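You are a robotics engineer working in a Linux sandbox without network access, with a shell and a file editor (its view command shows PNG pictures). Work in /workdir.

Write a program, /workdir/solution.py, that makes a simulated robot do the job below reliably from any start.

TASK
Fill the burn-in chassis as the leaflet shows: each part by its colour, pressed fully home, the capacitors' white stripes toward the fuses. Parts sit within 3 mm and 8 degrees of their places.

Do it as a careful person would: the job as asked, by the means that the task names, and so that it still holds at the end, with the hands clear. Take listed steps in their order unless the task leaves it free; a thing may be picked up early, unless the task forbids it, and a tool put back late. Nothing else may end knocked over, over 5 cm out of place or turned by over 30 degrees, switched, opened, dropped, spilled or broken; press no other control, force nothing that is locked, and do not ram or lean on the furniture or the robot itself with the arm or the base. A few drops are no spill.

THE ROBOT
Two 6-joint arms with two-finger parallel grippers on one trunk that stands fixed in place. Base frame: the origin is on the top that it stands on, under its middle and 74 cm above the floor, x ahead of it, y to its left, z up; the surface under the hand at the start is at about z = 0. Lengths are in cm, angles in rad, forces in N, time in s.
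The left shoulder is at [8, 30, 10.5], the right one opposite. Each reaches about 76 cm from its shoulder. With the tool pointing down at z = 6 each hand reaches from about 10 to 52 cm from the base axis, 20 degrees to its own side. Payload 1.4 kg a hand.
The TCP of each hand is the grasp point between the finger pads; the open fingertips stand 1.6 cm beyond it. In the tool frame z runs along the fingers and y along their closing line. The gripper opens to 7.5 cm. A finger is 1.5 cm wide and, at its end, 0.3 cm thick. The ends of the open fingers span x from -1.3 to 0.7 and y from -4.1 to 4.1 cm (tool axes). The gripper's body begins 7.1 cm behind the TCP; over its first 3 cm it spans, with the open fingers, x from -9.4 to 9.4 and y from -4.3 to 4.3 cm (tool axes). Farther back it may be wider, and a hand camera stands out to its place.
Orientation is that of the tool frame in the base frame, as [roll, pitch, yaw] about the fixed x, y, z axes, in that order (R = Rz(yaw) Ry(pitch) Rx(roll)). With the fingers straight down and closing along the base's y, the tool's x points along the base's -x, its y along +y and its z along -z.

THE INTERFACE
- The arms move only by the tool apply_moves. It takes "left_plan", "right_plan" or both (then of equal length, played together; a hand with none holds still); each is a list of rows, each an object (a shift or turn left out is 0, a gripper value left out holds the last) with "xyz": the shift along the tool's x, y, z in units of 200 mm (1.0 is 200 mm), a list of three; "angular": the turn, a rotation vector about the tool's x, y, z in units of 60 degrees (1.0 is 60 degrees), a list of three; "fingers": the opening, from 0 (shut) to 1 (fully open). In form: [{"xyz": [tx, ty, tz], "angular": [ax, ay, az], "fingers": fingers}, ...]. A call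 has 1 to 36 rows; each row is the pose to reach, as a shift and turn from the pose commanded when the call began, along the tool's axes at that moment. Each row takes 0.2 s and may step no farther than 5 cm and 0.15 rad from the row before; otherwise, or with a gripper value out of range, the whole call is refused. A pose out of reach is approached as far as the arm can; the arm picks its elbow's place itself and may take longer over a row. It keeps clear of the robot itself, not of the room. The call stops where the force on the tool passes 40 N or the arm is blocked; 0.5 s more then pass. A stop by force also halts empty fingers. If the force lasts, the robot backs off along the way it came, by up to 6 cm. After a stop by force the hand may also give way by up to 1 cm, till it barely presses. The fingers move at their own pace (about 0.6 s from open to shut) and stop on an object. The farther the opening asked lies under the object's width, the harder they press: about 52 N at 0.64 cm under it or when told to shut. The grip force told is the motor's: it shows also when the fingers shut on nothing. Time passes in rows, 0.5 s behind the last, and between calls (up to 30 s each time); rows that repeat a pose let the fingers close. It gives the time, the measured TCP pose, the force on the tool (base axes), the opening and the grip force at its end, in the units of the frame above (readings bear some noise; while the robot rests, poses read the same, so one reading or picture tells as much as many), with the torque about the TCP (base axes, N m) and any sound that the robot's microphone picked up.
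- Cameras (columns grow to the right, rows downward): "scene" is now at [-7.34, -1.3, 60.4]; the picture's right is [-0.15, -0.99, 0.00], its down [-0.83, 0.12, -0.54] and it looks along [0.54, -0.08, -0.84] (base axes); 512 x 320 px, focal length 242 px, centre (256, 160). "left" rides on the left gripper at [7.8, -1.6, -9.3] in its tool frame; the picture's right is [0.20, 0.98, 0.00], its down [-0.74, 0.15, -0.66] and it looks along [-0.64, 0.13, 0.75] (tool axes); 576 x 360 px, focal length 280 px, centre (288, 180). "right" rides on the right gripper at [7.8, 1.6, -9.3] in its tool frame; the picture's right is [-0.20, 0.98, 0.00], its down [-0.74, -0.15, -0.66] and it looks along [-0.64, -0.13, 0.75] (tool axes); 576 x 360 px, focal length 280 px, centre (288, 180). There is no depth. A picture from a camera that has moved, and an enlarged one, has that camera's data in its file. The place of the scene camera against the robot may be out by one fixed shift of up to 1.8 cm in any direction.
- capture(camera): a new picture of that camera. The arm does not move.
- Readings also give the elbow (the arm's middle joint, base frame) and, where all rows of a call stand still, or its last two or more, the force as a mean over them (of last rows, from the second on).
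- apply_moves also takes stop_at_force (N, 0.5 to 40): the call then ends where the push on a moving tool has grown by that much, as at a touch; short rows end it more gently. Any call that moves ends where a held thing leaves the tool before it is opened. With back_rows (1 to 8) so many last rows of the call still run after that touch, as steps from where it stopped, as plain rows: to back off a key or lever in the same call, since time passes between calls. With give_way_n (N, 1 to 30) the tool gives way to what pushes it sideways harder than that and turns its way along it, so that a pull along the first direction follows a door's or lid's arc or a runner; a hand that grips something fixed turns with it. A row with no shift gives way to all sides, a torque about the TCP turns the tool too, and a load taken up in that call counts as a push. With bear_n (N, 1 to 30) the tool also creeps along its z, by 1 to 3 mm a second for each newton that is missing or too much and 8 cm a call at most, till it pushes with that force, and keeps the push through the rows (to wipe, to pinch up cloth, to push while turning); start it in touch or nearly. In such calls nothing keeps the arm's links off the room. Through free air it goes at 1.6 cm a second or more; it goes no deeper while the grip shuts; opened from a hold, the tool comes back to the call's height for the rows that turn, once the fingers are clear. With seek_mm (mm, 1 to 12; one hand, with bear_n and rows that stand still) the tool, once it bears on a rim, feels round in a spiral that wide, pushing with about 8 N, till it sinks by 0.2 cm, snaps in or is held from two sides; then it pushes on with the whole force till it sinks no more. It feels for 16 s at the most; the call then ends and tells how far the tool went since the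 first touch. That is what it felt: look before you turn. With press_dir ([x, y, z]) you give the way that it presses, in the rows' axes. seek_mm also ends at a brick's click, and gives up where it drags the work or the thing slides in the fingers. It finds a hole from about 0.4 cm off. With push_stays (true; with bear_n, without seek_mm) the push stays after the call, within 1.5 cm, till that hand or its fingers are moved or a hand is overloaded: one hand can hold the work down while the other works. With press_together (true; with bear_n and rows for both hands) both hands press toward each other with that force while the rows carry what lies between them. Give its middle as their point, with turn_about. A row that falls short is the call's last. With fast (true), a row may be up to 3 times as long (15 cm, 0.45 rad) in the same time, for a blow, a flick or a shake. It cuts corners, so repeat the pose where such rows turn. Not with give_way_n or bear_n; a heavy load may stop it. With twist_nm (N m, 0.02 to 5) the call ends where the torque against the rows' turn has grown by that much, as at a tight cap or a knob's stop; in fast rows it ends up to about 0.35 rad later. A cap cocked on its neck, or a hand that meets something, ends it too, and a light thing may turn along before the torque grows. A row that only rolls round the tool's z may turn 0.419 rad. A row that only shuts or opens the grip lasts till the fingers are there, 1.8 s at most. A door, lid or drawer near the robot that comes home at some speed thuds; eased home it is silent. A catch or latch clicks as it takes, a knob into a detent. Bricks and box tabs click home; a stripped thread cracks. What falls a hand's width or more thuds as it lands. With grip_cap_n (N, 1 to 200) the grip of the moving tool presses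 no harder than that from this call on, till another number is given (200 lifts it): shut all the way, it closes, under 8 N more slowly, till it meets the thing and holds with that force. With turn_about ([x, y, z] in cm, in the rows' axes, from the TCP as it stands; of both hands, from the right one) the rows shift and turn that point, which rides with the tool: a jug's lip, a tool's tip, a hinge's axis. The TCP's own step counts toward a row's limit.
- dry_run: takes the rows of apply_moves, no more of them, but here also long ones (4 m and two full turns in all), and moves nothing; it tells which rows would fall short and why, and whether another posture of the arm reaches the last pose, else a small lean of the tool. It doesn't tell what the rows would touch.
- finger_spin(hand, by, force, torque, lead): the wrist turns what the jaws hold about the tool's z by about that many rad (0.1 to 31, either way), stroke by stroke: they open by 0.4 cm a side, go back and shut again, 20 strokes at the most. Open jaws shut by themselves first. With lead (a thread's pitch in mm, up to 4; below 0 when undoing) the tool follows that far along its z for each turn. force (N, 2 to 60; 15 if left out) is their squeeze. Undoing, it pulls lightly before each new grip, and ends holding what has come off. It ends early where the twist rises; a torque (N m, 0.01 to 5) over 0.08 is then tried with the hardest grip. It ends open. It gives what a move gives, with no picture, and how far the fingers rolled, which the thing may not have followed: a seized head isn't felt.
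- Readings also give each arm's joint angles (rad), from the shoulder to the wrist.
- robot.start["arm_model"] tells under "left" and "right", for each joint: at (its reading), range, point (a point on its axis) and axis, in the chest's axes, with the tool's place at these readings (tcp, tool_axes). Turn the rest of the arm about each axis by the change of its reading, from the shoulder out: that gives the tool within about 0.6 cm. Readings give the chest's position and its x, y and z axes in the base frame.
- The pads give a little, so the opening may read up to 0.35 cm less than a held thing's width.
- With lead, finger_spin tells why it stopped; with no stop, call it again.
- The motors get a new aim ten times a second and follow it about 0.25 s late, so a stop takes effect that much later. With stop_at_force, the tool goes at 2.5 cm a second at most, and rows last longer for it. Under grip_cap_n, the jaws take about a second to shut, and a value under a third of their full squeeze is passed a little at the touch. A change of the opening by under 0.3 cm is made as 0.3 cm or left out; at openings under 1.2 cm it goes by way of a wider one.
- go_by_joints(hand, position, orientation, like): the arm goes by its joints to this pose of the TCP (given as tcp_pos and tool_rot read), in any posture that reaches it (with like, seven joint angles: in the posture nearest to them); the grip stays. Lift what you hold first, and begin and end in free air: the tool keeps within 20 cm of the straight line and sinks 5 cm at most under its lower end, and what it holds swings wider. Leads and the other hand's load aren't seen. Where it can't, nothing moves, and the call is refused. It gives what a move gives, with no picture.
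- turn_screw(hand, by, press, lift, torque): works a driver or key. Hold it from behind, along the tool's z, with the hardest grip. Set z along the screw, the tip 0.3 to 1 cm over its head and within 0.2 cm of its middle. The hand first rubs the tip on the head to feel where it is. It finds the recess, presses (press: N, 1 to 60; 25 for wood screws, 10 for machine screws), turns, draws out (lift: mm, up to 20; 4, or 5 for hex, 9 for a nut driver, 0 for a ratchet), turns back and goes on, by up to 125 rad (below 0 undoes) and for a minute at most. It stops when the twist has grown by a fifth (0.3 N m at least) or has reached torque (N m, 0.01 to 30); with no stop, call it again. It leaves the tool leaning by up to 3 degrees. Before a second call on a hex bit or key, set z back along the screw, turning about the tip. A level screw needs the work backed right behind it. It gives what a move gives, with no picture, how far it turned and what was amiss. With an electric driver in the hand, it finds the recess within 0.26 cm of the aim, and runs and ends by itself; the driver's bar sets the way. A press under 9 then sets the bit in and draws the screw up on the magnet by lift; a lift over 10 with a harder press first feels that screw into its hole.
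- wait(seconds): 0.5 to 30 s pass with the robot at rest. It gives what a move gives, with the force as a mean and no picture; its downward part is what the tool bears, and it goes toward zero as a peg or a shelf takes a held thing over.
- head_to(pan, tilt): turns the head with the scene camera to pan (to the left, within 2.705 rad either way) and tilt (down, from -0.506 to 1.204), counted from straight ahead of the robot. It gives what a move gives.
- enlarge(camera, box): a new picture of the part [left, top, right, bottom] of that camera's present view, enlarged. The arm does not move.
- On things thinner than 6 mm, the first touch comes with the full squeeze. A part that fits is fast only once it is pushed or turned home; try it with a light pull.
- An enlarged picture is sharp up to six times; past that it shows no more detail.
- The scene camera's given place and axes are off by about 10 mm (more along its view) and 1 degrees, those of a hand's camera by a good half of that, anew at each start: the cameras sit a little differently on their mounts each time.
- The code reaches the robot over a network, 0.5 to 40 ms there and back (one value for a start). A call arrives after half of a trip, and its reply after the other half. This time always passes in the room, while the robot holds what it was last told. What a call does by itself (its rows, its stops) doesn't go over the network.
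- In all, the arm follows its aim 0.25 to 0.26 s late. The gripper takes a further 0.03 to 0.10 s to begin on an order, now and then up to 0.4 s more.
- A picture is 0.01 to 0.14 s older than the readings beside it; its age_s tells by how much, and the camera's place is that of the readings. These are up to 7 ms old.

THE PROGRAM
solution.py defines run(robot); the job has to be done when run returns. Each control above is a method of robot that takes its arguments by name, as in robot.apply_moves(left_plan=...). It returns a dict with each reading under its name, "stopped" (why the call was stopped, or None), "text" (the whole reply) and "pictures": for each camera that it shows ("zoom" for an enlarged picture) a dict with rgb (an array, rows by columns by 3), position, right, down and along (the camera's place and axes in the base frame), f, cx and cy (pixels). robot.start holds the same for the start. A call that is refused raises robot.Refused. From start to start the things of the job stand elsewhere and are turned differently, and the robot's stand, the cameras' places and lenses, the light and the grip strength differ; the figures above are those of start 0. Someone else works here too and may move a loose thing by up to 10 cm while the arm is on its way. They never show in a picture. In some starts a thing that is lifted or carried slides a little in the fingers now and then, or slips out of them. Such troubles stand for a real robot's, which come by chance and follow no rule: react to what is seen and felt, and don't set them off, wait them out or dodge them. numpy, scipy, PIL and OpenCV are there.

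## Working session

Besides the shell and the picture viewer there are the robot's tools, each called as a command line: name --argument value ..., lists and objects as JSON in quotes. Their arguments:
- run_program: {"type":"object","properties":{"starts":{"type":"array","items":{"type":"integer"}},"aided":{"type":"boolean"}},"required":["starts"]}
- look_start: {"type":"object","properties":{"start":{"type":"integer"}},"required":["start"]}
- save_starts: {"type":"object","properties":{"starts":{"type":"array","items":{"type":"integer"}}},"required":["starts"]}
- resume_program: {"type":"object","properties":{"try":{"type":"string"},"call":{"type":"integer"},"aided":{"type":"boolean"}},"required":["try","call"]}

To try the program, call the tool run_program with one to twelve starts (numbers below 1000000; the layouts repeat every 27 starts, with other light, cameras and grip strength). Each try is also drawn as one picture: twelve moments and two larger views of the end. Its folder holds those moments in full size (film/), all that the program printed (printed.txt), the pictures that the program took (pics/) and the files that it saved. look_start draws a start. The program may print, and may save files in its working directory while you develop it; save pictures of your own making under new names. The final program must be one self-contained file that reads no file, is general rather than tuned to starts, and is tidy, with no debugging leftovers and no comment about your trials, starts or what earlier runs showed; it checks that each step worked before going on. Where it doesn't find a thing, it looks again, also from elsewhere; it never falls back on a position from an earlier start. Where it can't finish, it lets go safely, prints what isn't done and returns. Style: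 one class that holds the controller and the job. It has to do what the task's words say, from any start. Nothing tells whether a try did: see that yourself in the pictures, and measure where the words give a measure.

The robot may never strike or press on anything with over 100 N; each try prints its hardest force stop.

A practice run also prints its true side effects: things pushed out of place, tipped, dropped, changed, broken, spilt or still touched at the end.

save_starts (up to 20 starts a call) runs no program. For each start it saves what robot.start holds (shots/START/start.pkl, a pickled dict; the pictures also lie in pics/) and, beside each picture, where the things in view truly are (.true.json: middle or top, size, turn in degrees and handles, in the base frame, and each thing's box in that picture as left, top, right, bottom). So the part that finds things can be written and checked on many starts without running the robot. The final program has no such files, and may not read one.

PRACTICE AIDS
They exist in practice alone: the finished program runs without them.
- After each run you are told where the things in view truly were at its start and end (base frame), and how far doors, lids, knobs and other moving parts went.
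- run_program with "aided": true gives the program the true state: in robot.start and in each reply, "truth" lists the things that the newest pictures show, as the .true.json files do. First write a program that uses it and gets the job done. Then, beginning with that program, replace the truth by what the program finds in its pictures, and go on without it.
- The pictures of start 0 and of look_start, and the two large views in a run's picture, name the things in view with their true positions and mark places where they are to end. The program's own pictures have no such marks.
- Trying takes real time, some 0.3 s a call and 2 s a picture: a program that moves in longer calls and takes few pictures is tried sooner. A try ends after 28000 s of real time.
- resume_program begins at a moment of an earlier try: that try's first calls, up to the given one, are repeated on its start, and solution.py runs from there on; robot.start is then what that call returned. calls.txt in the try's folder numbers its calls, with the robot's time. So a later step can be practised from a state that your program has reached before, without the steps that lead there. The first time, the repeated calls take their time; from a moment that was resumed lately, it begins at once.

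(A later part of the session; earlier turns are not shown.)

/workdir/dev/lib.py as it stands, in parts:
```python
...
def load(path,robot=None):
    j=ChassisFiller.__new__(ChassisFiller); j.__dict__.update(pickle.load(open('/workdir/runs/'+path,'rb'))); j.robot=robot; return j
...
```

run_program --starts '[178,179,180,181,182,183,184,185,186,187,188,189]'

```text
start 178: the program ran to its end; ended at 1590 s after 1193 calls; force stops 0; side effects: none; picture: runs/056_start178/film.png
truly, at the start (base frame, cm): blue plug-in capacitor middle [45.9, -5.0, 2.0], turned 90.0 degrees; brown plug-in capacitor middle [45.8, 4.0, 2.0], turned -108.0 degrees; brown plug-in capacitor middle [41.5, -40.0, 4.2], turned 0.0 degrees; blue plug-in capacitor middle [38.9, -55.7, 2.1], turned 73.0 degrees; orange plug-in relay middle [30.4, 0.2, 2.6], turned -78.0 degrees; orange plug-in relay middle [37.0, 13.5, 2.1], turned 158.0 degrees; orange plug-in relay middle [44.7, -23.8, 2.1], turned 11.0 degrees; red shorting link middle [38.3, -46.4, 1.4], turned -5.0 degrees; red shorting link middle [25.5, -46.5, 3.1], turned -90.0 degrees; yellow blade fuse middle [25.5, -40.0, 3.1], turned -90.0 degrees; blue blade fuse middle [25.7, -5.3, 3.1], turned 98.0 degrees; yellow blade fuse middle [25.5, 4.5, 3.1], turned -90.0 degrees; blue blade fuse middle [16.6, -1.0, 1.3], turned -163.0 degrees
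truly, at the end (base frame, cm): blue plug-in capacitor middle [37.7, -10.2, 5.8], turned -90.0 degrees; brown plug-in capacitor middle [37.7, -21.0, 5.8], turned -90.0 degrees; brown plug-in capacitor middle [37.7, -15.6, 5.8], turned -90.0 degrees; blue plug-in capacitor middle [37.7, -26.4, 5.8], turned -90.0 degrees; orange plug-in relay middle [32.3, -18.3, 5.2], turned -90.0 degrees; orange plug-in relay middle [32.3, -12.9, 5.2], turned 90.0 degrees; orange plug-in relay middle [32.3, -23.7, 5.2], turned 90.0 degrees; red shorting link middle [32.3, -31.8, 4.7], turned -90.0 degrees; red shorting link middle [37.7, -31.8, 4.7], turned 89.0 degrees; yellow blade fuse middle [27.1, -21.0, 4.7], turned -90.0 degrees; blue blade fuse middle [27.1, -15.6, 4.7], turned 90.0 degrees; yellow blade fuse middle [27.1, -10.2, 4.7], turned -90.0 degrees; blue blade fuse middle [27.1, -26.4, 4.7], turned 90.0 degrees; burn-in chassis middle [32.5, -21.0, 2.5], turned -90.0 degrees; burn-in kit board middle [31.5, -21.0, 1.3], turned -90.0 degrees
Setback: the fingers did not close on the part
Setback: the fingers did not get round the part
Setback: the fingers did not get round the part
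Setback: the pins do not find their holes
All parts are home.

start 179: the program ran to its end; ended at 1603 s after 1248 calls; force stops 0; side effects: none; picture: runs/056_start179/film.png
truly, at the start (base frame, cm): blue plug-in capacitor middle [45.6, 6.0, 3.1], turned -125.0 degrees; brown plug-in capacitor middle [39.3, 16.1, 2.1], turned -139.0 degrees; brown plug-in capacitor middle [50.0, -34.9, 2.0], turned -9.0 degrees; blue plug-in capacitor middle [42.1, -42.3, 2.1], turned 164.0 degrees; orange plug-in relay middle [38.5, 3.0, 3.6], turned -90.0 degrees; orange plug-in relay middle [45.9, 19.2, 2.1], turned -90.0 degrees; orange plug-in relay middle [50.6, -18.9, 2.1], turned -12.0 degrees; red shorting link middle [47.4, -50.3, 1.4], turned -22.0 degrees; red shorting link middle [30.5, -41.5, 3.1], turned -90.0 degrees; yellow blade fuse middle [30.5, -35.0, 3.1], turned -90.0 degrees; blue blade fuse middle [24.6, 7.1, 1.3], turned -179.0 degrees; yellow blade fuse middle [30.5, 9.5, 3.1], turned -90.0 degrees; blue blade fuse middle [21.1, 4.1, 1.3], turned 172.0 degrees; burn-in chassis middle [37.5, -16.0, 2.5], turned -90.0 degrees; burn-in kit board middle [36.5, -16.0, 1.3], turned -90.0 degrees; burn-in leaflet middle [63.5, -23.0, 13.3], turned -90.0 degrees
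truly, at the end (base frame, cm): blue plug-in capacitor middle [42.7, -21.4, 5.8], turned -90.0 degrees; brown plug-in capacitor middle [42.7, -10.6, 5.8], turned -90.0 degrees; brown plug-in capacitor middle [42.7, -16.0, 5.8], turned -90.0 degrees; blue plug-in capacitor middle [42.7, -5.2, 5.8], turned -90.0 degrees; orange plug-in relay middle [37.3, -7.9, 5.2], turned -89.0 degrees; orange plug-in relay middle [37.3, -13.3, 5.2], turned -90.0 degrees; orange plug-in relay middle [37.3, -18.7, 5.2], turned 90.0 degrees; red shorting link middle [37.3, -26.8, 4.7], turned 90.0 degrees; red shorting link middle [42.7, -26.8, 4.7], turned 90.0 degrees; yellow blade fuse middle [32.1, -16.0, 4.7], turned -90.0 degrees; blue blade fuse middle [32.1, -10.6, 4.7], turned -90.0 degrees; yellow blade fuse middle [32.1, -5.2, 4.7], turned -90.0 degrees; blue blade fuse middle [32.1, -21.4, 4.7], turned -90.0 degrees
Setback: the part does not lie as it seemed to
Setback: the part does not lie as it seemed to
Setback: the part does not lie as it seemed to
Setback: no grip was found that seats the part
Setback: no grip was found that seats the part
All parts are home.

start 180: the program ran to its end; ended at 1868 s after 1493 calls; force stops 1, the hardest at 43 N; side effects: none; picture: runs/056_start180/film.png
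truly, at the start (base frame, cm): blue plug-in capacitor middle [46.5, 8.0, 4.2], turned -90.0 degrees; brown plug-in capacitor middle [50.8, 12.5, 2.0], turned -47.0 degrees; brown plug-in capacitor middle [46.5, -30.0, 4.2], turned 0.0 degrees; blue plug-in capacitor middle [41.2, -44.5, 2.1], turned 89.0 degrees; orange plug-in relay middle [50.9, 3.6, 2.1], turned 94.0 degrees; orange plug-in relay middle [36.5, 21.7, 2.1], turned 25.0 degrees; orange plug-in relay middle [42.0, -32.7, 2.1], turned -112.0 degrees; red shorting link middle [45.3, -41.0, 1.4], turned 48.0 degrees; red shorting link middle [37.5, -38.4, 3.1], turned -18.0 degrees; yellow blade fuse middle [30.5, -30.0, 3.1], turned -90.0 degrees; blue blade fuse middle [23.6, 4.1, 1.3], turned -94.0 degrees; yellow blade fuse middle [26.9, 13.3, 1.3], turned -94.0 degrees; blue blade fuse middle [18.4, 14.4, 0.5], turned -4.0 degrees; burn-in chassis middle [37.5, -11.0, 2.5], turned -90.0 degrees; burn-in kit board middle [36.5, -11.0, 1.3], turned -90.0 degrees; burn-in leaflet middle [63.5, -18.0, 13.3], turned -90.0 degrees
truly, at the end (base frame, cm): blue plug-in capacitor middle [42.7, -16.5, 5.8], turned -90.0 degrees; brown plug-in capacitor middle [42.7, -11.1, 5.8], turned -90.0 degrees; brown plug-in capacitor middle [42.7, -5.7, 5.8], turned -90.0 degrees; blue plug-in capacitor middle [42.7, -0.3, 5.8], turned -90.0 degrees; orange plug-in relay middle [37.3, -13.8, 5.2], turned -91.0 degrees; orange plug-in relay middle [37.3, -3.0, 5.2], turned 90.0 degrees; orange plug-in relay middle [37.3, -8.4, 5.2], turned -90.0 degrees; red shorting link middle [37.3, -21.9, 4.7], turned 90.0 degrees; red shorting link middle [42.7, -21.9, 4.7], turned -90.0 degrees; yellow blade fuse middle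 [32.1, -0.3, 4.7], turned 90.0 degrees; blue blade fuse middle [32.1, -5.7, 4.7], turned -90.0 degrees; yellow blade fuse middle [32.1, -11.1, 4.7], turned -90.0 degrees; blue blade fuse middle [32.1, -16.5, 4.7], turned 90.0 degrees
Setback: the part does not stand in its socket
Setback: the part does not stand in its socket
Setback: a part is no longer where it was
Setback: a part is no longer where it was
Setback: the fingers did not get round the part
Setback: the fingers did not get round the part
All parts are home.

start 181: the program ran to its end; ended at 1620 s after 1172 calls; force stops 0; side effects: none; picture: runs/056_start181/film.png
truly, at the start (base frame, cm): blue plug-in capacitor middle [51.1, 4.8, 2.0], turned -74.0 degrees; brown plug-in capacitor middle [38.5, 9.2, 4.2], turned 34.0 degrees; brown plug-in capacitor middle [50.2, -34.0, 2.4], turned 0.0 degrees; blue plug-in capacitor middle [43.4, -48.7, 2.1], turned -156.0 degrees; orange plug-in relay middle [49.7, -3.8, 2.1], turned -167.0 degrees; orange plug-in relay middle [37.5, 16.7, 2.1], turned -48.0 degrees; orange plug-in relay middle [41.8, -34.5, 2.1], turned 0.0 degrees; red shorting link middle [35.3, -33.0, 1.4], turned 176.0 degrees; red shorting link middle [30.5, -41.5, 3.1], turned -90.0 degrees; yellow blade fuse middle [30.5, -35.0, 3.1], turned -90.0 degrees; blue blade fuse middle [26.9, 6.4, 1.3], turned -15.0 degrees; yellow blade fuse middle [22.9, 10.8, 1.3], turned -111.0 degrees; blue blade fuse middle [19.1, -2.0, 0.8], turned 137.0 degrees; burn-in chassis middle [37.5, -16.0, 2.5], turned -90.0 degrees; burn-in kit board middle [36.5, -16.0, 1.3], turned -90.0 degrees; burn-in leaflet middle [63.5, -23.0, 13.3], turned -90.0 degrees
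truly, at the end (base frame, cm): blue plug-in capacitor middle [42.7, -5.2, 5.8], turned -90.0 degrees; brown plug-in capacitor middle [42.7, -10.6, 5.8], turned -90.0 degrees; brown plug-in capacitor middle [42.7, -16.0, 5.8], turned -90.0 degrees; blue plug-in capacitor middle [42.7, -21.4, 5.8], turned -90.0 degrees; orange plug-in relay middle [37.3, -13.3, 5.2], turned 91.0 degrees; orange plug-in relay middle [37.3, -7.9, 5.2], turned 90.0 degrees; orange plug-in relay middle [37.3, -18.7, 5.2], turned 90.0 degrees; red shorting link middle [37.3, -26.8, 4.7], turned 90.0 degrees; red shorting link middle [42.7, -26.8, 4.7], turned -90.0 degrees; yellow blade fuse middle [32.1, -5.3, 4.7], turned 90.0 degrees; blue blade fuse middle [32.1, -21.5, 4.7], turned -90.0 degrees; yellow blade fuse middle [32.1, -16.1, 4.7], turned 90.0 degrees; blue blade fuse middle [32.1, -10.7, 4.7], turned -90.0 degrees
Setback: no grip was found that seats the part
Setback: the part does not lie as it seemed to
Setback: the fingers did not close on the part
Setback: the fingers did not close on the part
Setback: the fingers did not close on the part
All parts are home.

start 182: the program ran to its end; ended at 1597 s after 1285 calls; force stops 1, the hardest at 40 N; side effects: none; picture: runs/056_start182/film.png
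truly, at the start (base frame, cm): blue plug-in capacitor middle [49.3, 3.6, 2.1], turned -43.0 degrees; brown plug-in capacitor middle [43.7, 16.3, 2.4], turned -154.0 degrees; brown plug-in capacitor middle [46.5, -25.0, 4.2], turned 0.0 degrees; blue plug-in capacitor middle [48.7, -36.9, 2.1], turned -130.0 degrees; orange plug-in relay middle [50.3, -3.2, 2.1], turned 13.0 degrees; orange plug-in relay middle [50.7, 16.5, 2.1], turned -179.0 degrees; orange plug-in relay middle [50.3, -15.4, 2.1], turned 106.0 degrees; red shorting link middle [42.2, -36.2, 1.4], turned 145.0 degrees; red shorting link middle [35.1, -35.9, 1.4], turned -98.0 degrees; yellow blade fuse middle [30.5, -25.0, 3.1], turned -90.0 degrees; blue blade fuse middle [30.5, 13.0, 3.1], turned -90.0 degrees; yellow blade fuse middle [30.5, 19.5, 3.1], turned -90.0 degrees; blue blade fuse middle [21.3, 8.3, 1.3], turned 112.0 degrees; burn-in chassis middle [37.5, -6.0, 2.5], turned -90.0 degrees; burn-in kit board middle [36.5, -6.0, 1.3], turned -90.0 degrees; burn-in leaflet middle [63.5, -13.0, 13.3], turned -90.0 degrees
truly, at the end (base frame, cm): blue plug-in capacitor middle [42.7, -11.5, 5.8], turned -90.0 degrees; brown plug-in capacitor middle [42.7, -6.1, 5.8], turned -90.0 degrees; brown plug-in capacitor middle [42.7, -0.7, 5.8], turned -90.0 degrees; blue plug-in capacitor middle [42.7, 4.7, 5.8], turned -90.0 degrees; orange plug-in relay middle [37.3, -8.8, 5.2], turned 89.0 degrees; orange plug-in relay middle [37.3, -3.3, 5.2], turned 89.0 degrees; orange plug-in relay middle [37.3, 2.1, 5.2], turned -91.0 degrees; red shorting link middle [42.7, -16.9, 4.7], turned -90.0 degrees; red shorting link middle [37.3, -16.8, 4.7], turned 90.0 degrees; yellow blade fuse middle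 [32.1, -6.0, 4.7], turned -90.0 degrees; blue blade fuse middle [32.1, -0.6, 4.7], turned -90.0 degrees; yellow blade fuse middle [32.1, 4.8, 4.7], turned -90.0 degrees; blue blade fuse middle [32.1, -11.5, 4.7], turned 90.0 degrees; burn-in chassis middle [37.5, -6.0, 2.5], turned -90.0 degrees; burn-in kit board middle [36.5, -6.0, 1.3], turned -90.0 degrees
Setback: the part has slid in the fingers
Setback: the fingers did not get round the part
All parts are home.

start 183: the program ran to its end; ended at 1700 s after 1282 calls; force stops 0; side effects: none; picture: runs/056_start183/film.png
truly, at the start (base frame, cm): blue plug-in capacitor middle [42.8, 9.7, 2.1], turned 136.0 degrees; brown plug-in capacitor middle [45.1, 17.8, 2.2], turned 175.0 degrees; brown plug-in capacitor middle [49.1, -21.3, 2.1], turned -173.0 degrees; blue plug-in capacitor middle [42.6, -36.1, 2.1], turned 150.0 degrees; orange plug-in relay middle [38.5, 8.0, 3.6], turned -90.0 degrees; orange plug-in relay middle [35.9, 20.3, 2.1], turned 66.0 degrees; orange plug-in relay middle [50.2, -28.8, 2.1], turned -174.0 degrees; red shorting link middle [50.4, -34.1, 1.4], turned -70.0 degrees; red shorting link middle [36.8, -42.8, 1.4], turned 121.0 degrees; yellow blade fuse middle [30.5, -30.0, 3.1], turned -90.0 degrees; blue blade fuse middle [31.7, 10.0, 3.1], turned -11.0 degrees; yellow blade fuse middle [30.5, 19.4, 1.3], turned 145.0 degrees; blue blade fuse middle [15.9, 1.5, 0.5], turned 172.0 degrees; burn-in chassis middle [37.5, -11.0, 2.5], turned -90.0 degrees; burn-in kit board middle [36.5, -11.0, 1.3], turned -90.0 degrees; burn-in leaflet middle [63.5, -18.0, 13.3], turned -90.0 degrees
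truly, at the end (base frame, cm): blue plug-in capacitor middle [42.7, -0.2, 5.8], turned -90.0 degrees; brown plug-in capacitor middle [42.7, -5.6, 5.8], turned -90.0 degrees; brown plug-in capacitor middle [42.7, -11.0, 5.8], turned -90.0 degrees; blue plug-in capacitor middle [42.7, -16.4, 5.8], turned -90.0 degrees; orange plug-in relay middle [37.3, -2.9, 5.2], turned -90.0 degrees; orange plug-in relay middle [37.3, -8.3, 5.2], turned 90.0 degrees; orange plug-in relay middle [37.3, -13.7, 5.2], turned -90.0 degrees; red shorting link middle [42.7, -21.8, 4.7], turned -90.0 degrees; red shorting link middle [37.3, -21.8, 4.7], turned -90.0 degrees; yellow blade fuse middle [32.1, -0.2, 4.7], turned 90.0 degrees; blue blade fuse middle [32.1, -16.4, 4.7], turned 90.0 degrees; yellow blade fuse middle [32.1, -11.0, 4.7], turned -90.0 degrees; blue blade fuse middle [32.1, -5.6, 4.7], turned 90.0 degrees
Setback: a part is no longer where it was
Setback: a part is no longer where it was
All parts are home.

start 184: the program ran to its end; ended at 1625 s after 1242 calls; force stops 0; side effects: none; picture: runs/056_start184/film.png
truly, at the start (base frame, cm): blue plug-in capacitor middle [46.5, 3.0, 4.2], turned -90.0 degrees; brown plug-in capacitor middle [40.4, 14.6, 2.1], turned 118.0 degrees; brown plug-in capacitor middle [42.7, -35.7, 2.0], turned 171.0 degrees; blue plug-in capacitor middle [49.9, -39.3, 2.1], turned 16.0 degrees; orange plug-in relay middle [42.6, 5.9, 2.1], turned -179.0 degrees; orange plug-in relay middle [36.0, 18.7, 2.1], turned 143.0 degrees; orange plug-in relay middle [35.3, -37.6, 2.1], turned -169.0 degrees; red shorting link middle [46.5, -46.7, 1.4], turned 136.0 degrees; red shorting link middle [30.5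, -41.5, 3.1], turned -90.0 degrees; yellow blade fuse middle [30.5, -35.0, 3.1], turned -90.0 degrees; blue blade fuse middle [26.5, 7.6, 1.3], turned 169.0 degrees; yellow blade fuse middle [25.0, 17.1, 1.3], turned -23.0 degrees; blue blade fuse middle [19.6, -1.0, 1.0], turned -29.0 degrees; burn-in chassis middle [37.5, -16.0, 2.5], turned -90.0 degrees; burn-in kit board middle [36.5, -16.0, 1.3], turned -90.0 degrees; burn-in leaflet middle [63.5, -23.0, 13.3], turned -90.0 degrees
truly, at the end (base frame, cm): blue plug-in capacitor middle [42.7, -5.2, 5.8], turned -90.0 degrees; brown plug-in capacitor middle [42.7, -10.6, 5.8], turned -90.0 degrees; brown plug-in capacitor middle [42.7, -16.0, 5.8], turned -90.0 degrees; blue plug-in capacitor middle [42.7, -21.4, 5.8], turned -90.0 degrees; orange plug-in relay middle [37.3, -13.3, 5.2], turned 90.0 degrees; orange plug-in relay middle [37.3, -7.9, 5.2], turned 90.0 degrees; orange plug-in relay middle [37.3, -18.7, 5.2], turned -90.0 degrees; red shorting link middle [37.3, -26.8, 4.7], turned 90.0 degrees; red shorting link middle [42.7, -26.8, 4.7], turned 90.0 degrees; yellow blade fuse middle [32.1, -5.2, 4.7], turned 90.0 degrees; blue blade fuse middle [32.1, -21.4, 4.7], turned 90.0 degrees; yellow blade fuse middle [32.1, -16.0, 4.7], turned -90.0 degrees; blue blade fuse middle [32.1, -10.6, 4.8], turned 90.0 degrees
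Setback: a part is no longer where it was
Setback: the fingers did not get round the part
Setback: the fingers did not get round the part
Setback: the part does not lie as it seemed to
All parts are home.

start 185: the program ran to its end; ended at 1703 s after 1271 calls; force stops 0; side effects: none; picture: runs/056_start185/film.png
truly, at the start (base frame, cm): blue plug-in capacitor middle [36.3, -2.1, 2.0], turned 180.0 degrees; brown plug-in capacitor middle [36.5, 3.2, 2.1], turned 180.0 degrees; brown plug-in capacitor middle [44.7, -35.7, 2.1], turned 20.0 degrees; blue plug-in capacitor middle [44.6, -45.8, 2.0], turned -10.0 degrees; orange plug-in relay middle [44.8, -9.1, 2.1], turned -18.0 degrees; orange plug-in relay middle [36.3, 10.5, 2.1], turned 115.0 degrees; orange plug-in relay middle [33.5, -40.0, 3.6], turned -90.0 degrees; red shorting link middle [45.8, -51.4, 1.4], turned -67.0 degrees; red shorting link middle [25.5, -46.5, 3.1], turned -90.0 degrees; yellow blade fuse middle [25.5, -40.0, 3.1], turned -90.0 degrees; blue blade fuse middle [26.5, 0.4, 2.4], turned 0.0 degrees; yellow blade fuse middle [16.2, 6.7, 1.3], turned -144.0 degrees; blue blade fuse middle [11.1, -1.9, 0.5], turned 28.0 degrees
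truly, at the end (base frame, cm): blue plug-in capacitor middle [37.7, -26.4, 5.8], turned -90.0 degrees; brown plug-in capacitor middle [37.7, -21.0, 5.8], turned -90.0 degrees; brown plug-in capacitor middle [37.7, -15.6, 5.8], turned -90.0 degrees; blue plug-in capacitor middle [37.7, -10.2, 5.8], turned -90.0 degrees; orange plug-in relay middle [32.3, -23.7, 5.2], turned 90.0 degrees; orange plug-in relay middle [32.3, -18.3, 5.2], turned -89.0 degrees; orange plug-in relay middle [32.3, -12.9, 5.2], turned -90.0 degrees; red shorting link middle [32.3, -31.8, 4.7], turned 90.0 degrees; red shorting link middle [37.7, -31.8, 4.7], turned 90.0 degrees; yellow blade fuse middle [27.1, -10.3, 4.7], turned 90.0 degrees; blue blade fuse middle [27.1, -15.6, 4.7], turned -90.0 degrees; yellow blade fuse middle [27.1, -21.0, 4.7], turned -90.0 degrees; blue blade fuse middle [27.1, -26.5, 4.7], turned -90.0 degrees; burn-in chassis middle [32.5, -21.0, 2.5], turned -90.0 degrees; burn-in kit board middle [31.5, -21.0, 1.3], turned -90.0 degrees
Setback: no grip was found that seats the part
Setback: no grip was found that seats the part
All parts are home.

start 186: the program ran to its end; ended at 2445 s after 1737 calls; force stops 0; side effects: none; picture: runs/056_start186/film.png
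truly, at the start (base frame, cm): blue plug-in capacitor middle [46.5, 3.0, 4.2], turned -90.0 degrees; brown plug-in capacitor middle [41.0, 14.1, 2.1], turned 178.0 degrees; brown plug-in capacitor middle [53.2, -32.6, 1.9], turned -180.0 degrees; blue plug-in capacitor middle [49.7, -42.4, 2.0], turned 156.0 degrees; orange plug-in relay middle [55.5, 6.4, 1.3], turned 78.0 degrees; orange plug-in relay middle [51.1, 8.0, 2.1], turned 11.0 degrees; orange plug-in relay middle [42.8, -34.0, 2.1], turned -1.0 degrees; red shorting link middle [37.6, -46.0, 1.4], turned 142.0 degrees; red shorting link middle [30.5, -41.5, 3.1], turned -90.0 degrees; yellow blade fuse middle [30.5, -35.0, 3.1], turned -90.0 degrees; blue blade fuse middle [30.4, 6.3, 2.0], turned -1.0 degrees; yellow blade fuse middle [31.3, 14.0, 1.3], turned -178.0 degrees; blue blade fuse middle [11.9, 5.6, 0.5], turned 102.0 degrees
truly, at the end (base frame, cm): blue plug-in capacitor middle [42.7, -5.2, 5.8], turned -90.0 degrees; brown plug-in capacitor middle [42.7, -10.6, 5.8], turned -90.0 degrees; brown plug-in capacitor middle [42.7, -16.0, 5.8], turned -90.0 degrees; blue plug-in capacitor middle [42.7, -21.4, 5.8], turned -90.0 degrees; orange plug-in relay middle [37.3, -7.9, 5.2], turned -89.0 degrees; orange plug-in relay middle [37.3, -13.3, 5.2], turned 90.0 degrees; orange plug-in relay middle [37.3, -18.7, 5.2], turned -90.0 degrees; red shorting link middle [37.3, -26.8, 4.7], turned 90.0 degrees; red shorting link middle [42.7, -26.8, 4.7], turned -90.0 degrees; yellow blade fuse middle [32.1, -5.3, 4.7], turned 90.0 degrees; blue blade fuse middle [32.1, -10.7, 4.7], turned -90.0 degrees; yellow blade fuse middle [32.1, -16.1, 4.7], turned -90.0 degrees; blue blade fuse middle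 [32.1, -21.4, 4.7], turned 90.0 degrees
Setback: the part does not lie as it seemed to
Setback: a part is no longer where it was
Setback: no grip was found that seats the part
Setback: no grip was found that seats the part
Setback: the fingers did not get round the part
Setback: the fingers did not get round the part
Setback: the fingers did not get round the part
Setback: the fingers did not get round the part
Setback: the fingers did not get round the part
Setback: the fingers did not get round the part
Setback: the part is stuck
Setback: the part is stuck
Setback: the pins do not find their holes
Setback: no grip was found that seats the part
All parts are home.

start 187: the program ran to its end; ended at 1622 s after 1230 calls; force stops 0; side effects: none; picture: runs/056_start187/film.png
truly, at the start (base frame, cm): blue plug-in capacitor middle [45.1, -2.7, 2.1], turned -169.0 degrees; brown plug-in capacitor middle [40.2, 10.8, 3.8], turned 8.0 degrees; brown plug-in capacitor middle [44.6, -28.0, 2.0], turned -173.0 degrees; blue plug-in capacitor middle [37.8, -37.3, 2.2], turned 126.0 degrees; orange plug-in relay middle [33.5, 8.0, 3.6], turned -90.0 degrees; orange plug-in relay middle [33.5, 22.2, 2.1], turned -100.0 degrees; orange plug-in relay middle [30.3, -32.1, 2.5], turned -40.0 degrees; red shorting link middle [45.6, -36.6, 1.4], turned -108.0 degrees; red shorting link middle [31.7, -45.9, 1.4], turned 77.0 degrees; yellow blade fuse middle [25.5, -30.0, 3.1], turned -90.0 degrees; blue blade fuse middle [25.5, 8.0, 3.1], turned -90.0 degrees; yellow blade fuse middle [25.5, 14.5, 3.1], turned -90.0 degrees; blue blade fuse middle [15.2, 8.7, 1.2], turned -59.0 degrees; burn-in leaflet middle [58.9, -20.2, 13.3], turned -91.0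 degrees; burn-in chassis middle [32.5, -11.0, 2.5], turned -90.0 degrees; burn-in kit board middle [31.5, -11.0, 1.3], turned -90.0 degrees
truly, at the end (base frame, cm): blue plug-in capacitor middle [37.7, -0.2, 5.8], turned -90.0 degrees; brown plug-in capacitor middle [37.7, -5.6, 5.8], turned -90.0 degrees; brown plug-in capacitor middle [37.7, -11.0, 5.8], turned -90.0 degrees; blue plug-in capacitor middle [37.7, -16.4, 5.8], turned -90.0 degrees; orange plug-in relay middle [32.3, -2.9, 5.2], turned -91.0 degrees; orange plug-in relay middle [32.3, -8.3, 5.2], turned -90.0 degrees; orange plug-in relay middle [32.3, -13.7, 5.3], turned 90.0 degrees; red shorting link middle [32.3, -21.8, 4.7], turned -90.0 degrees; red shorting link middle [37.7, -21.8, 4.7], turned 90.0 degrees; yellow blade fuse middle [27.1, -11.0, 4.7], turned 90.0 degrees; blue blade fuse middle [27.1, -5.6, 4.7], turned -90.0 degrees; yellow blade fuse middle [27.1, -0.2, 4.7], turned -90.0 degrees; blue blade fuse middle [27.1, -16.4, 4.7], turned 90.0 degrees
Setback: the fingers did not get round the part
Setback: the fingers did not get round the part
Setback: the fingers did not close on the part
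Setback: the fingers did not get round the part
Setback: the fingers did not close on the part
Setback: the fingers did not close on the part
Setback: the fingers did not close on the part
All parts are home.

start 188: the program ran to its end; ended at 1508 s after 1121 calls; force stops 2, the hardest at 44 N; side effects: none; picture: runs/056_start188/film.png
truly, at the start (base frame, cm): blue plug-in capacitor middle [51.9, 8.3, 2.0], turned 40.0 degrees; brown plug-in capacitor middle [43.1, 13.1, 2.1], turned 171.0 degrees; brown plug-in capacitor middle [50.4, -25.1, 2.1], turned 136.0 degrees; blue plug-in capacitor middle [48.7, -39.4, 2.0], turned 84.0 degrees; orange plug-in relay middle [49.5, -15.3, 2.1], turned -51.0 degrees; orange plug-in relay middle [45.2, 18.0, 2.1], turned 71.0 degrees; orange plug-in relay middle [38.5, -30.0, 3.6], turned -90.0 degrees; red shorting link middle [51.0, -44.2, 1.4], turned 50.0 degrees; red shorting link middle [36.6, -40.8, 1.4], turned -98.0 degrees; yellow blade fuse middle [30.5, -30.0, 3.1], turned -90.0 degrees; blue blade fuse middle [30.5, 8.0, 3.1], turned -90.0 degrees; yellow blade fuse middle [26.8, 19.1, 1.3], turned 32.0 degrees; blue blade fuse middle [23.6, 4.5, 1.3], turned -77.0 degrees; burn-in chassis middle [37.5, -11.0, 2.5], turned -90.0 degrees; burn-in kit board middle [36.5, -11.0, 1.3], turned -90.0 degrees; burn-in leaflet middle [63.5, -18.0, 13.3], turned -90.0 degrees
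truly, at the end (base frame, cm): blue plug-in capacitor middle [42.7, -16.4, 5.8], turned -90.0 degrees; brown plug-in capacitor middle [42.7, -11.0, 5.8], turned -90.0 degrees; brown plug-in capacitor middle [42.7, -5.6, 5.8], turned -90.0 degrees; blue plug-in capacitor middle [42.7, -0.2, 5.8], turned -90.0 degrees; orange plug-in relay middle [37.3, -13.7, 5.2], turned -90.0 degrees; orange plug-in relay middle [37.3, -8.3, 5.2], turned 90.0 degrees; orange plug-in relay middle [37.3, -2.9, 5.2], turned -89.0 degrees; red shorting link middle [37.3, -21.8, 4.7], turned -90.0 degrees; red shorting link middle [42.7, -21.8, 4.7], turned 89.0 degrees; yellow blade fuse middle [32.1, -0.2, 4.7], turned -90.0 degrees; blue blade fuse middle [32.1, -5.6, 4.7], turned -90.0 degrees; yellow blade fuse middle [32.1, -11.0, 4.7], turned 90.0 degrees; blue blade fuse middle [32.1, -16.4, 4.7], turned -90.0 degrees
Setback: the part does not lie as it seemed to
Setback: a part is no longer where it was
Setback: a part is no longer where it was
Setback: no grip was found that seats the part
Setback: the fingers did not close on the part
All parts are home.

start 189: the program ran to its end; ended at 1456 s after 1095 calls; force stops 0; side effects: none; picture: runs/056_start189/film.png
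truly, at the start (base frame, cm): blue plug-in capacitor middle [41.9, 12.6, 2.1], turned 155.0 degrees; brown plug-in capacitor middle [42.6, 25.7, 2.1], turned 135.0 degrees; brown plug-in capacitor middle [43.1, -26.2, 2.1], turned 7.0 degrees; blue plug-in capacitor middle [43.0, -36.1, 2.1], turned 147.0 degrees; orange plug-in relay middle [38.5, 13.0, 3.6], turned -90.0 degrees; orange plug-in relay middle [51.0, 20.1, 2.1], turned -89.0 degrees; orange plug-in relay middle [38.5, -25.0, 3.6], turned -90.0 degrees; red shorting link middle [53.5, -37.7, 1.2], turned 73.0 degrees; red shorting link middle [30.5, -31.5, 3.1], turned -90.0 degrees; yellow blade fuse middle [30.5, -25.0, 3.1], turned -90.0 degrees; blue blade fuse middle [32.0, 9.8, 2.0], turned -179.0 degrees; yellow blade fuse middle [31.3, 26.7, 1.3], turned -123.0 degrees; blue blade fuse middle [26.9, 21.0, 1.3], turned 152.0 degrees; burn-in chassis middle [37.5, -6.0, 2.5], turned -90.0 degrees; burn-in kit board middle [36.5, -6.0, 1.3], turned -90.0 degrees; burn-in leaflet middle [63.5, -13.0, 13.3], turned -90.0 degrees
truly, at the end (base frame, cm): blue plug-in capacitor middle [42.7, -11.4, 5.8], turned -90.0 degrees; brown plug-in capacitor middle [42.7, -0.6, 5.8], turned -90.0 degrees; brown plug-in capacitor middle [42.7, -6.0, 5.8], turned -90.0 degrees; blue plug-in capacitor middle [42.7, 4.8, 5.8], turned -90.0 degrees; orange plug-in relay middle [37.3, 2.1, 5.2], turned -91.0 degrees; orange plug-in relay middle [37.3, -8.7, 5.2], turned -90.0 degrees; orange plug-in relay middle [37.3, -3.3, 5.2], turned -90.0 degrees; red shorting link middle [37.3, -16.8, 4.7], turned 90.0 degrees; red shorting link middle [42.7, -16.8, 4.7], turned -90.0 degrees; yellow blade fuse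 middle [32.1, 4.8, 4.7], turned 90.0 degrees; blue blade fuse middle [32.1, -0.6, 4.7], turned 90.0 degrees; yellow blade fuse middle [32.1, -6.0, 4.7], turned -90.0 degrees; blue blade fuse middle [32.1, -11.4, 4.7], turned -90.0 degrees; burn-in chassis middle [37.5, -6.0, 2.5], turned -90.0 degrees; burn-in kit board middle [36.5, -6.0, 1.3], turned -90.0 degrees
Setback: the part does not lie as it seemed to
Setback: the fingers did not get round the part
Setback: no grip was found that seats the part
All parts are home.
```

```bash
cd /workdir; cat old/src_056/*.py | cmp - solution.py && echo "solution.py = the build that ran"; ls runs/056_start180 | head; head -5 runs/056_start180/calls.txt; for s in $(seq 178 189); do echo "== $s"; grep -i -E "stop|thud|left the tool|refus" runs/056_start$s/calls.txt runs/056_start$s/printed.txt | cut -c1-200 | head -5; done; ls runs/056_start180/film; python3 - <<'E'
import cv2,glob,numpy as np
ims=[]
for s in range(178,190):
    im=cv2.imread(f'/workdir/runs/056_start{s}/film.png')[600:1000,0:640]
    cv2.putText(im,str(s),(5,28),0,.9,(255,0,255),2); ims.append(im)
cv2.imwrite('/tmp/a.png',np.vstack([np.hstack(ims[i:i+3]) for i in range(0,12,3)]))
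ims=[]
for s in range(178,190):
    fs=sorted(glob.glob(f'/workdir/runs/056_start{s}/pics/*.png'),key=lambda f:int(f.split('/')[-1].split('_')[0]))
    import json
    f0=json.load(open(glob.glob(f'/workdir/runs/056_start{s}/pics/000*scene.json')[0]))['f']
    f=next(f for f in fs[::-1] if abs(json.load(open(f[:-4]+'.json'))['f']/f0-3.5)<.1)
    im=cv2.resize(cv2.imread(f),(640,400)); cv2.putText(im,str(s),(5,28),0,.9,(255,0,255),2); ims.append(im)
cv2.imwrite('/tmp/b.png',np.vstack([np.hstack(ims[i:i+3]) for i in range(0,12,3)]))
E
```

```text
solution.py = the build that ran
calls.txt
film
film.png
pics
printed.txt
solution.py
1 0.7 s go_by_joints
2 1.4 s go_by_joints
3 3.8 s apply_moves
4 7.5 s apply_moves
5 8.6 s head_to
== 178
== 179
== 180
== 181
== 182
== 183
== 184
== 185
== 186
== 187
== 188
== 189
00_0s.png
01_39s.png
02_97s.png
03_179s.png
04_278s.png
05_431s.png
06_670s.png
07_831s.png
08_1030s.png
09_1268s.png
10_1565s.png
11_1868s.png
```

View /tmp/b.png

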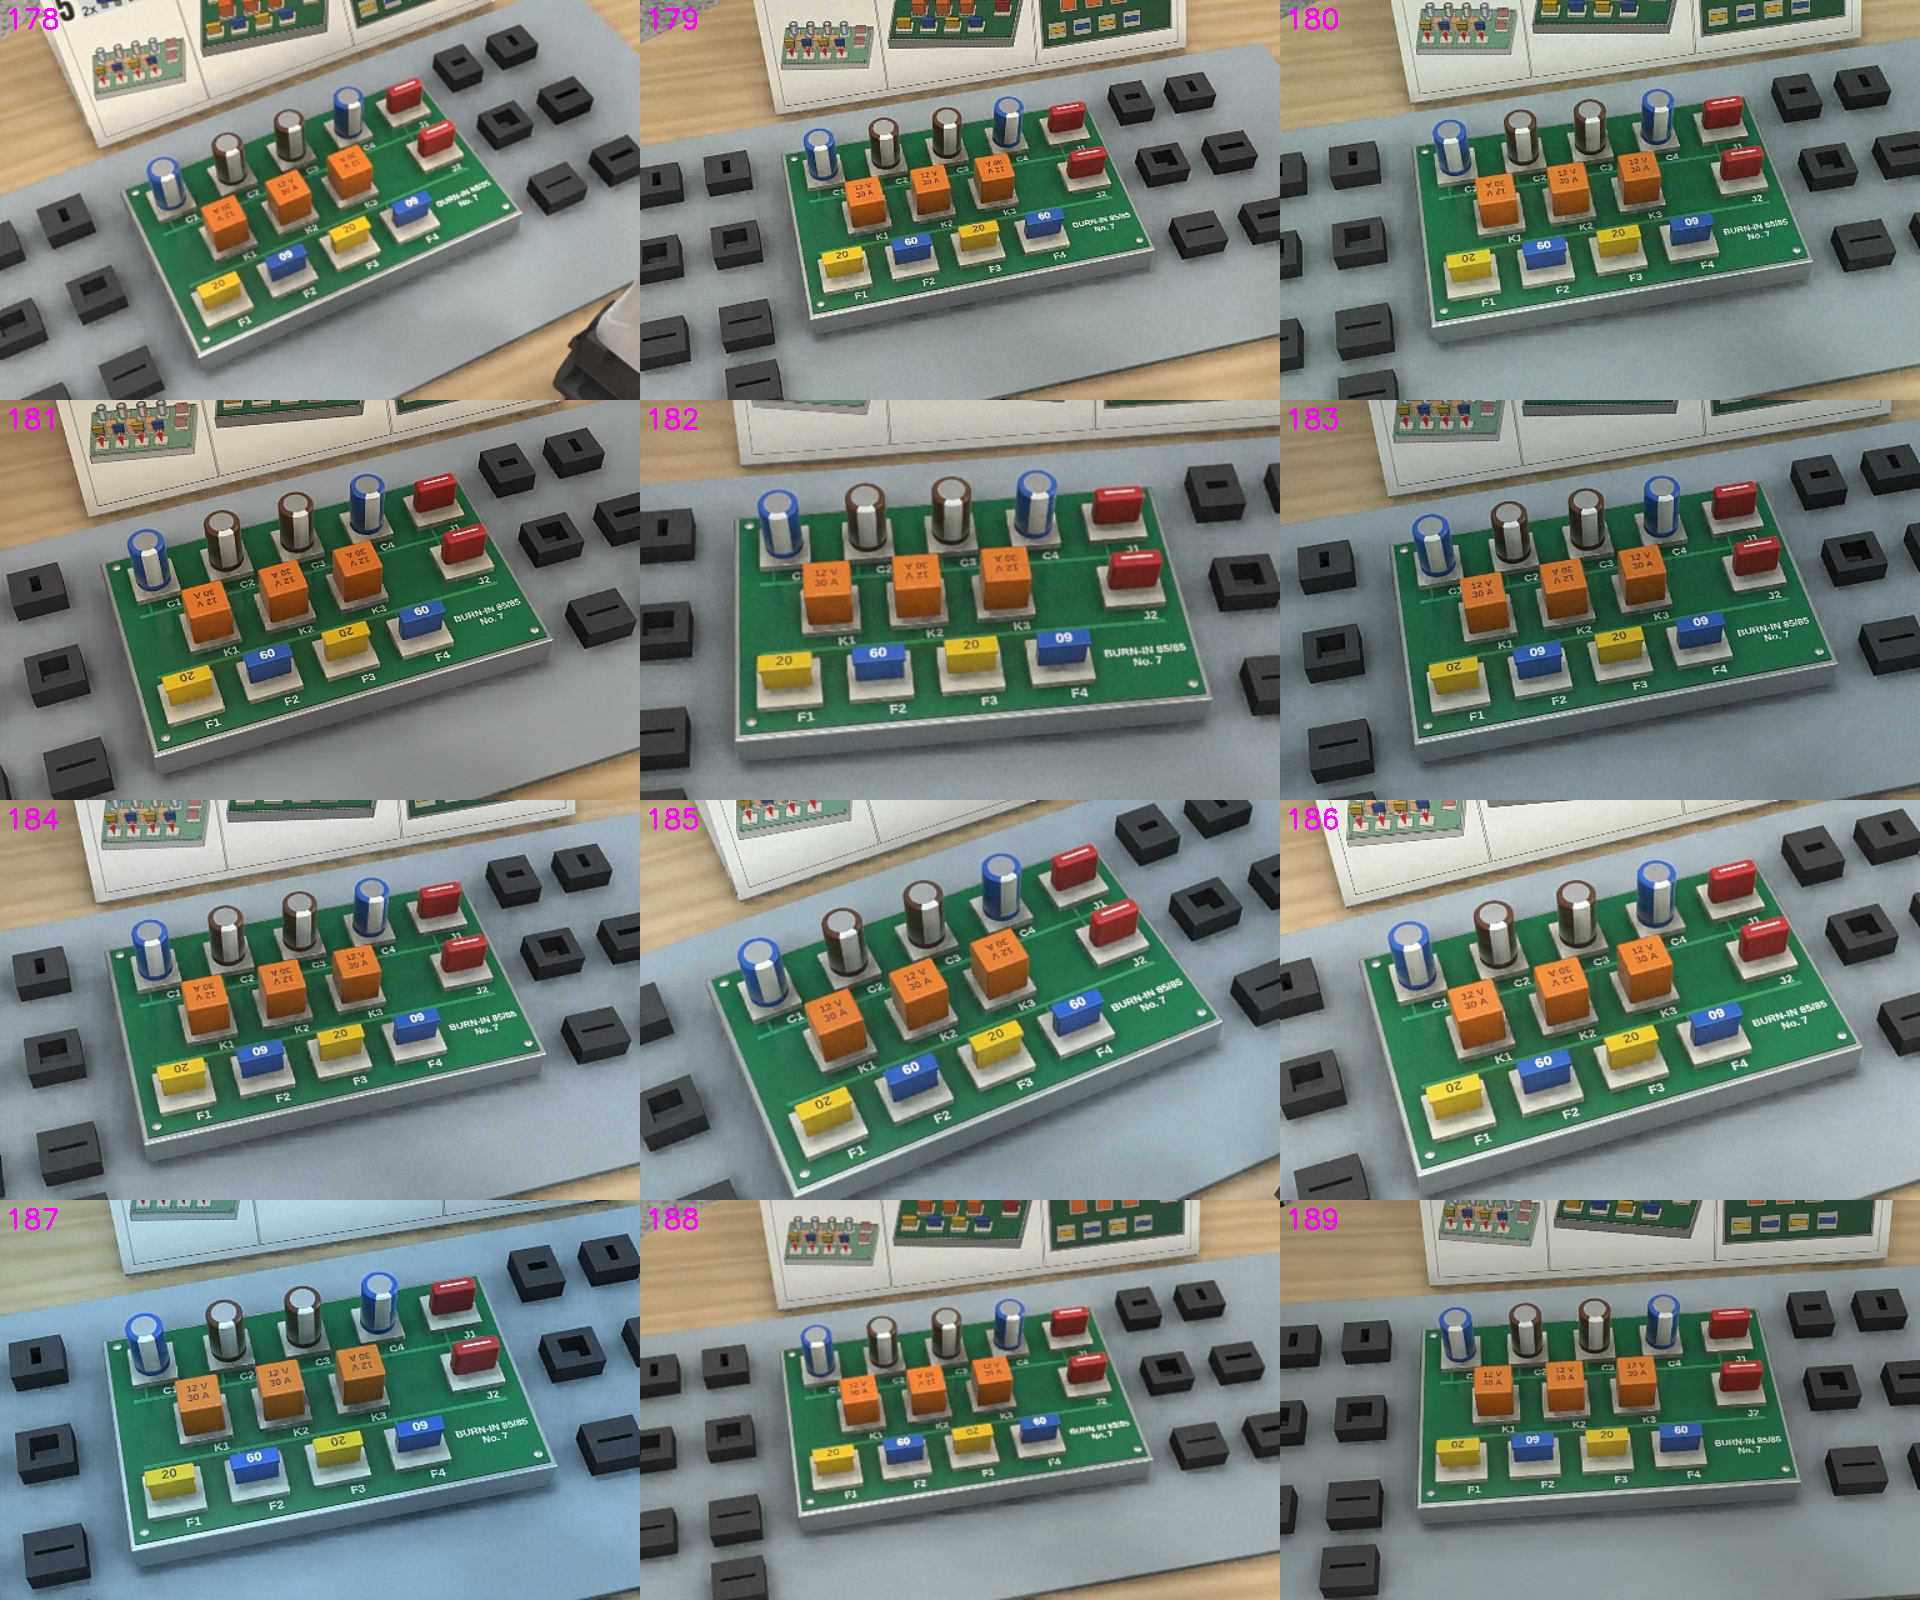

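```bash
cd /workdir; python3 - <<'E'
import cv2,glob,numpy as np,json
s=180
fs=sorted(glob.glob(f'/workdir/runs/056_start{s}/pics/*.png'),key=lambda f:int(f.split('/')[-1].split('_')[0]))
f0=json.load(open(glob.glob(f'/workdir/runs/056_start{s}/pics/000*scene.json')[0]))['f']
ims=[]
for f in fs:
    p=json.load(open(f[:-4]+'.json'))
    if abs(p['f']/f0-3.5)<.1 and p['position'][2]>50:
        im=cv2.resize(cv2.imread(f),(480,300)); cv2.putText(im,f.split('/')[-1][:4],(5,28),0,.9,(255,0,255),2); ims.append(im)
print(len(ims))
while len(ims)%4: ims.append(ims[0]*0)
cv2.imwrite('/tmp/a.png',np.vstack([np.hstack(ims[i:i+4]) for i in range(0,len(ims),4)]))
E
```

```text
12
```

View /tmp/a.png

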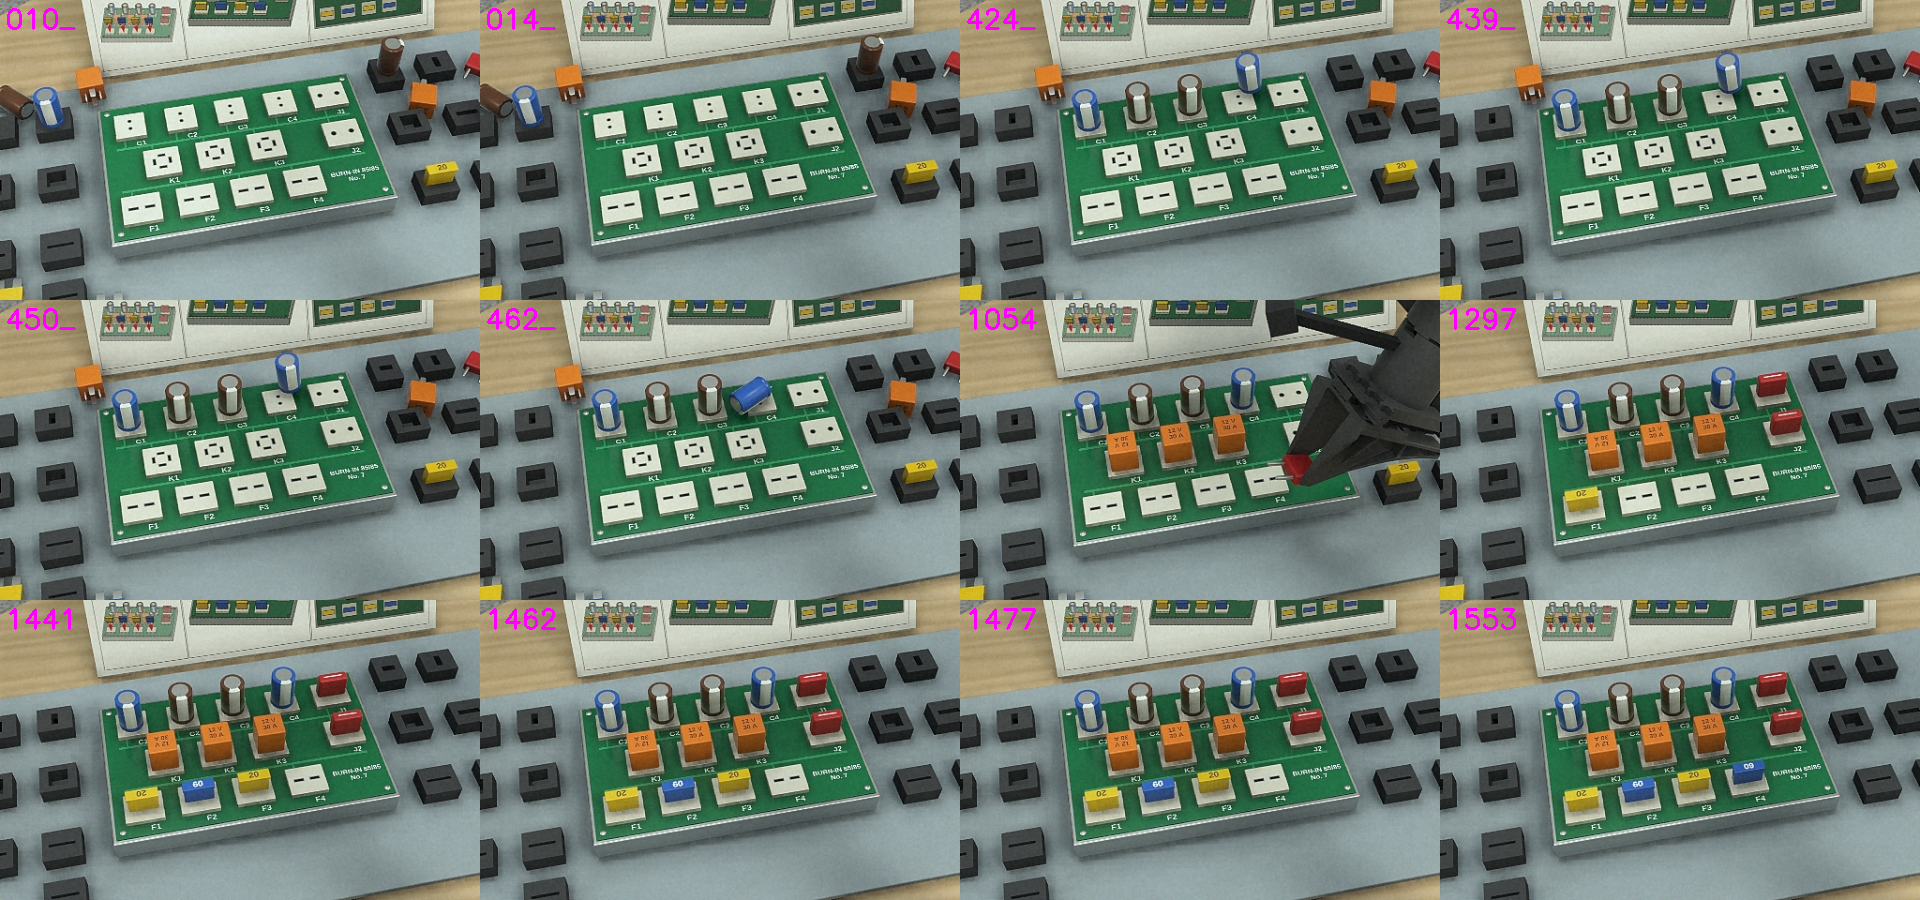

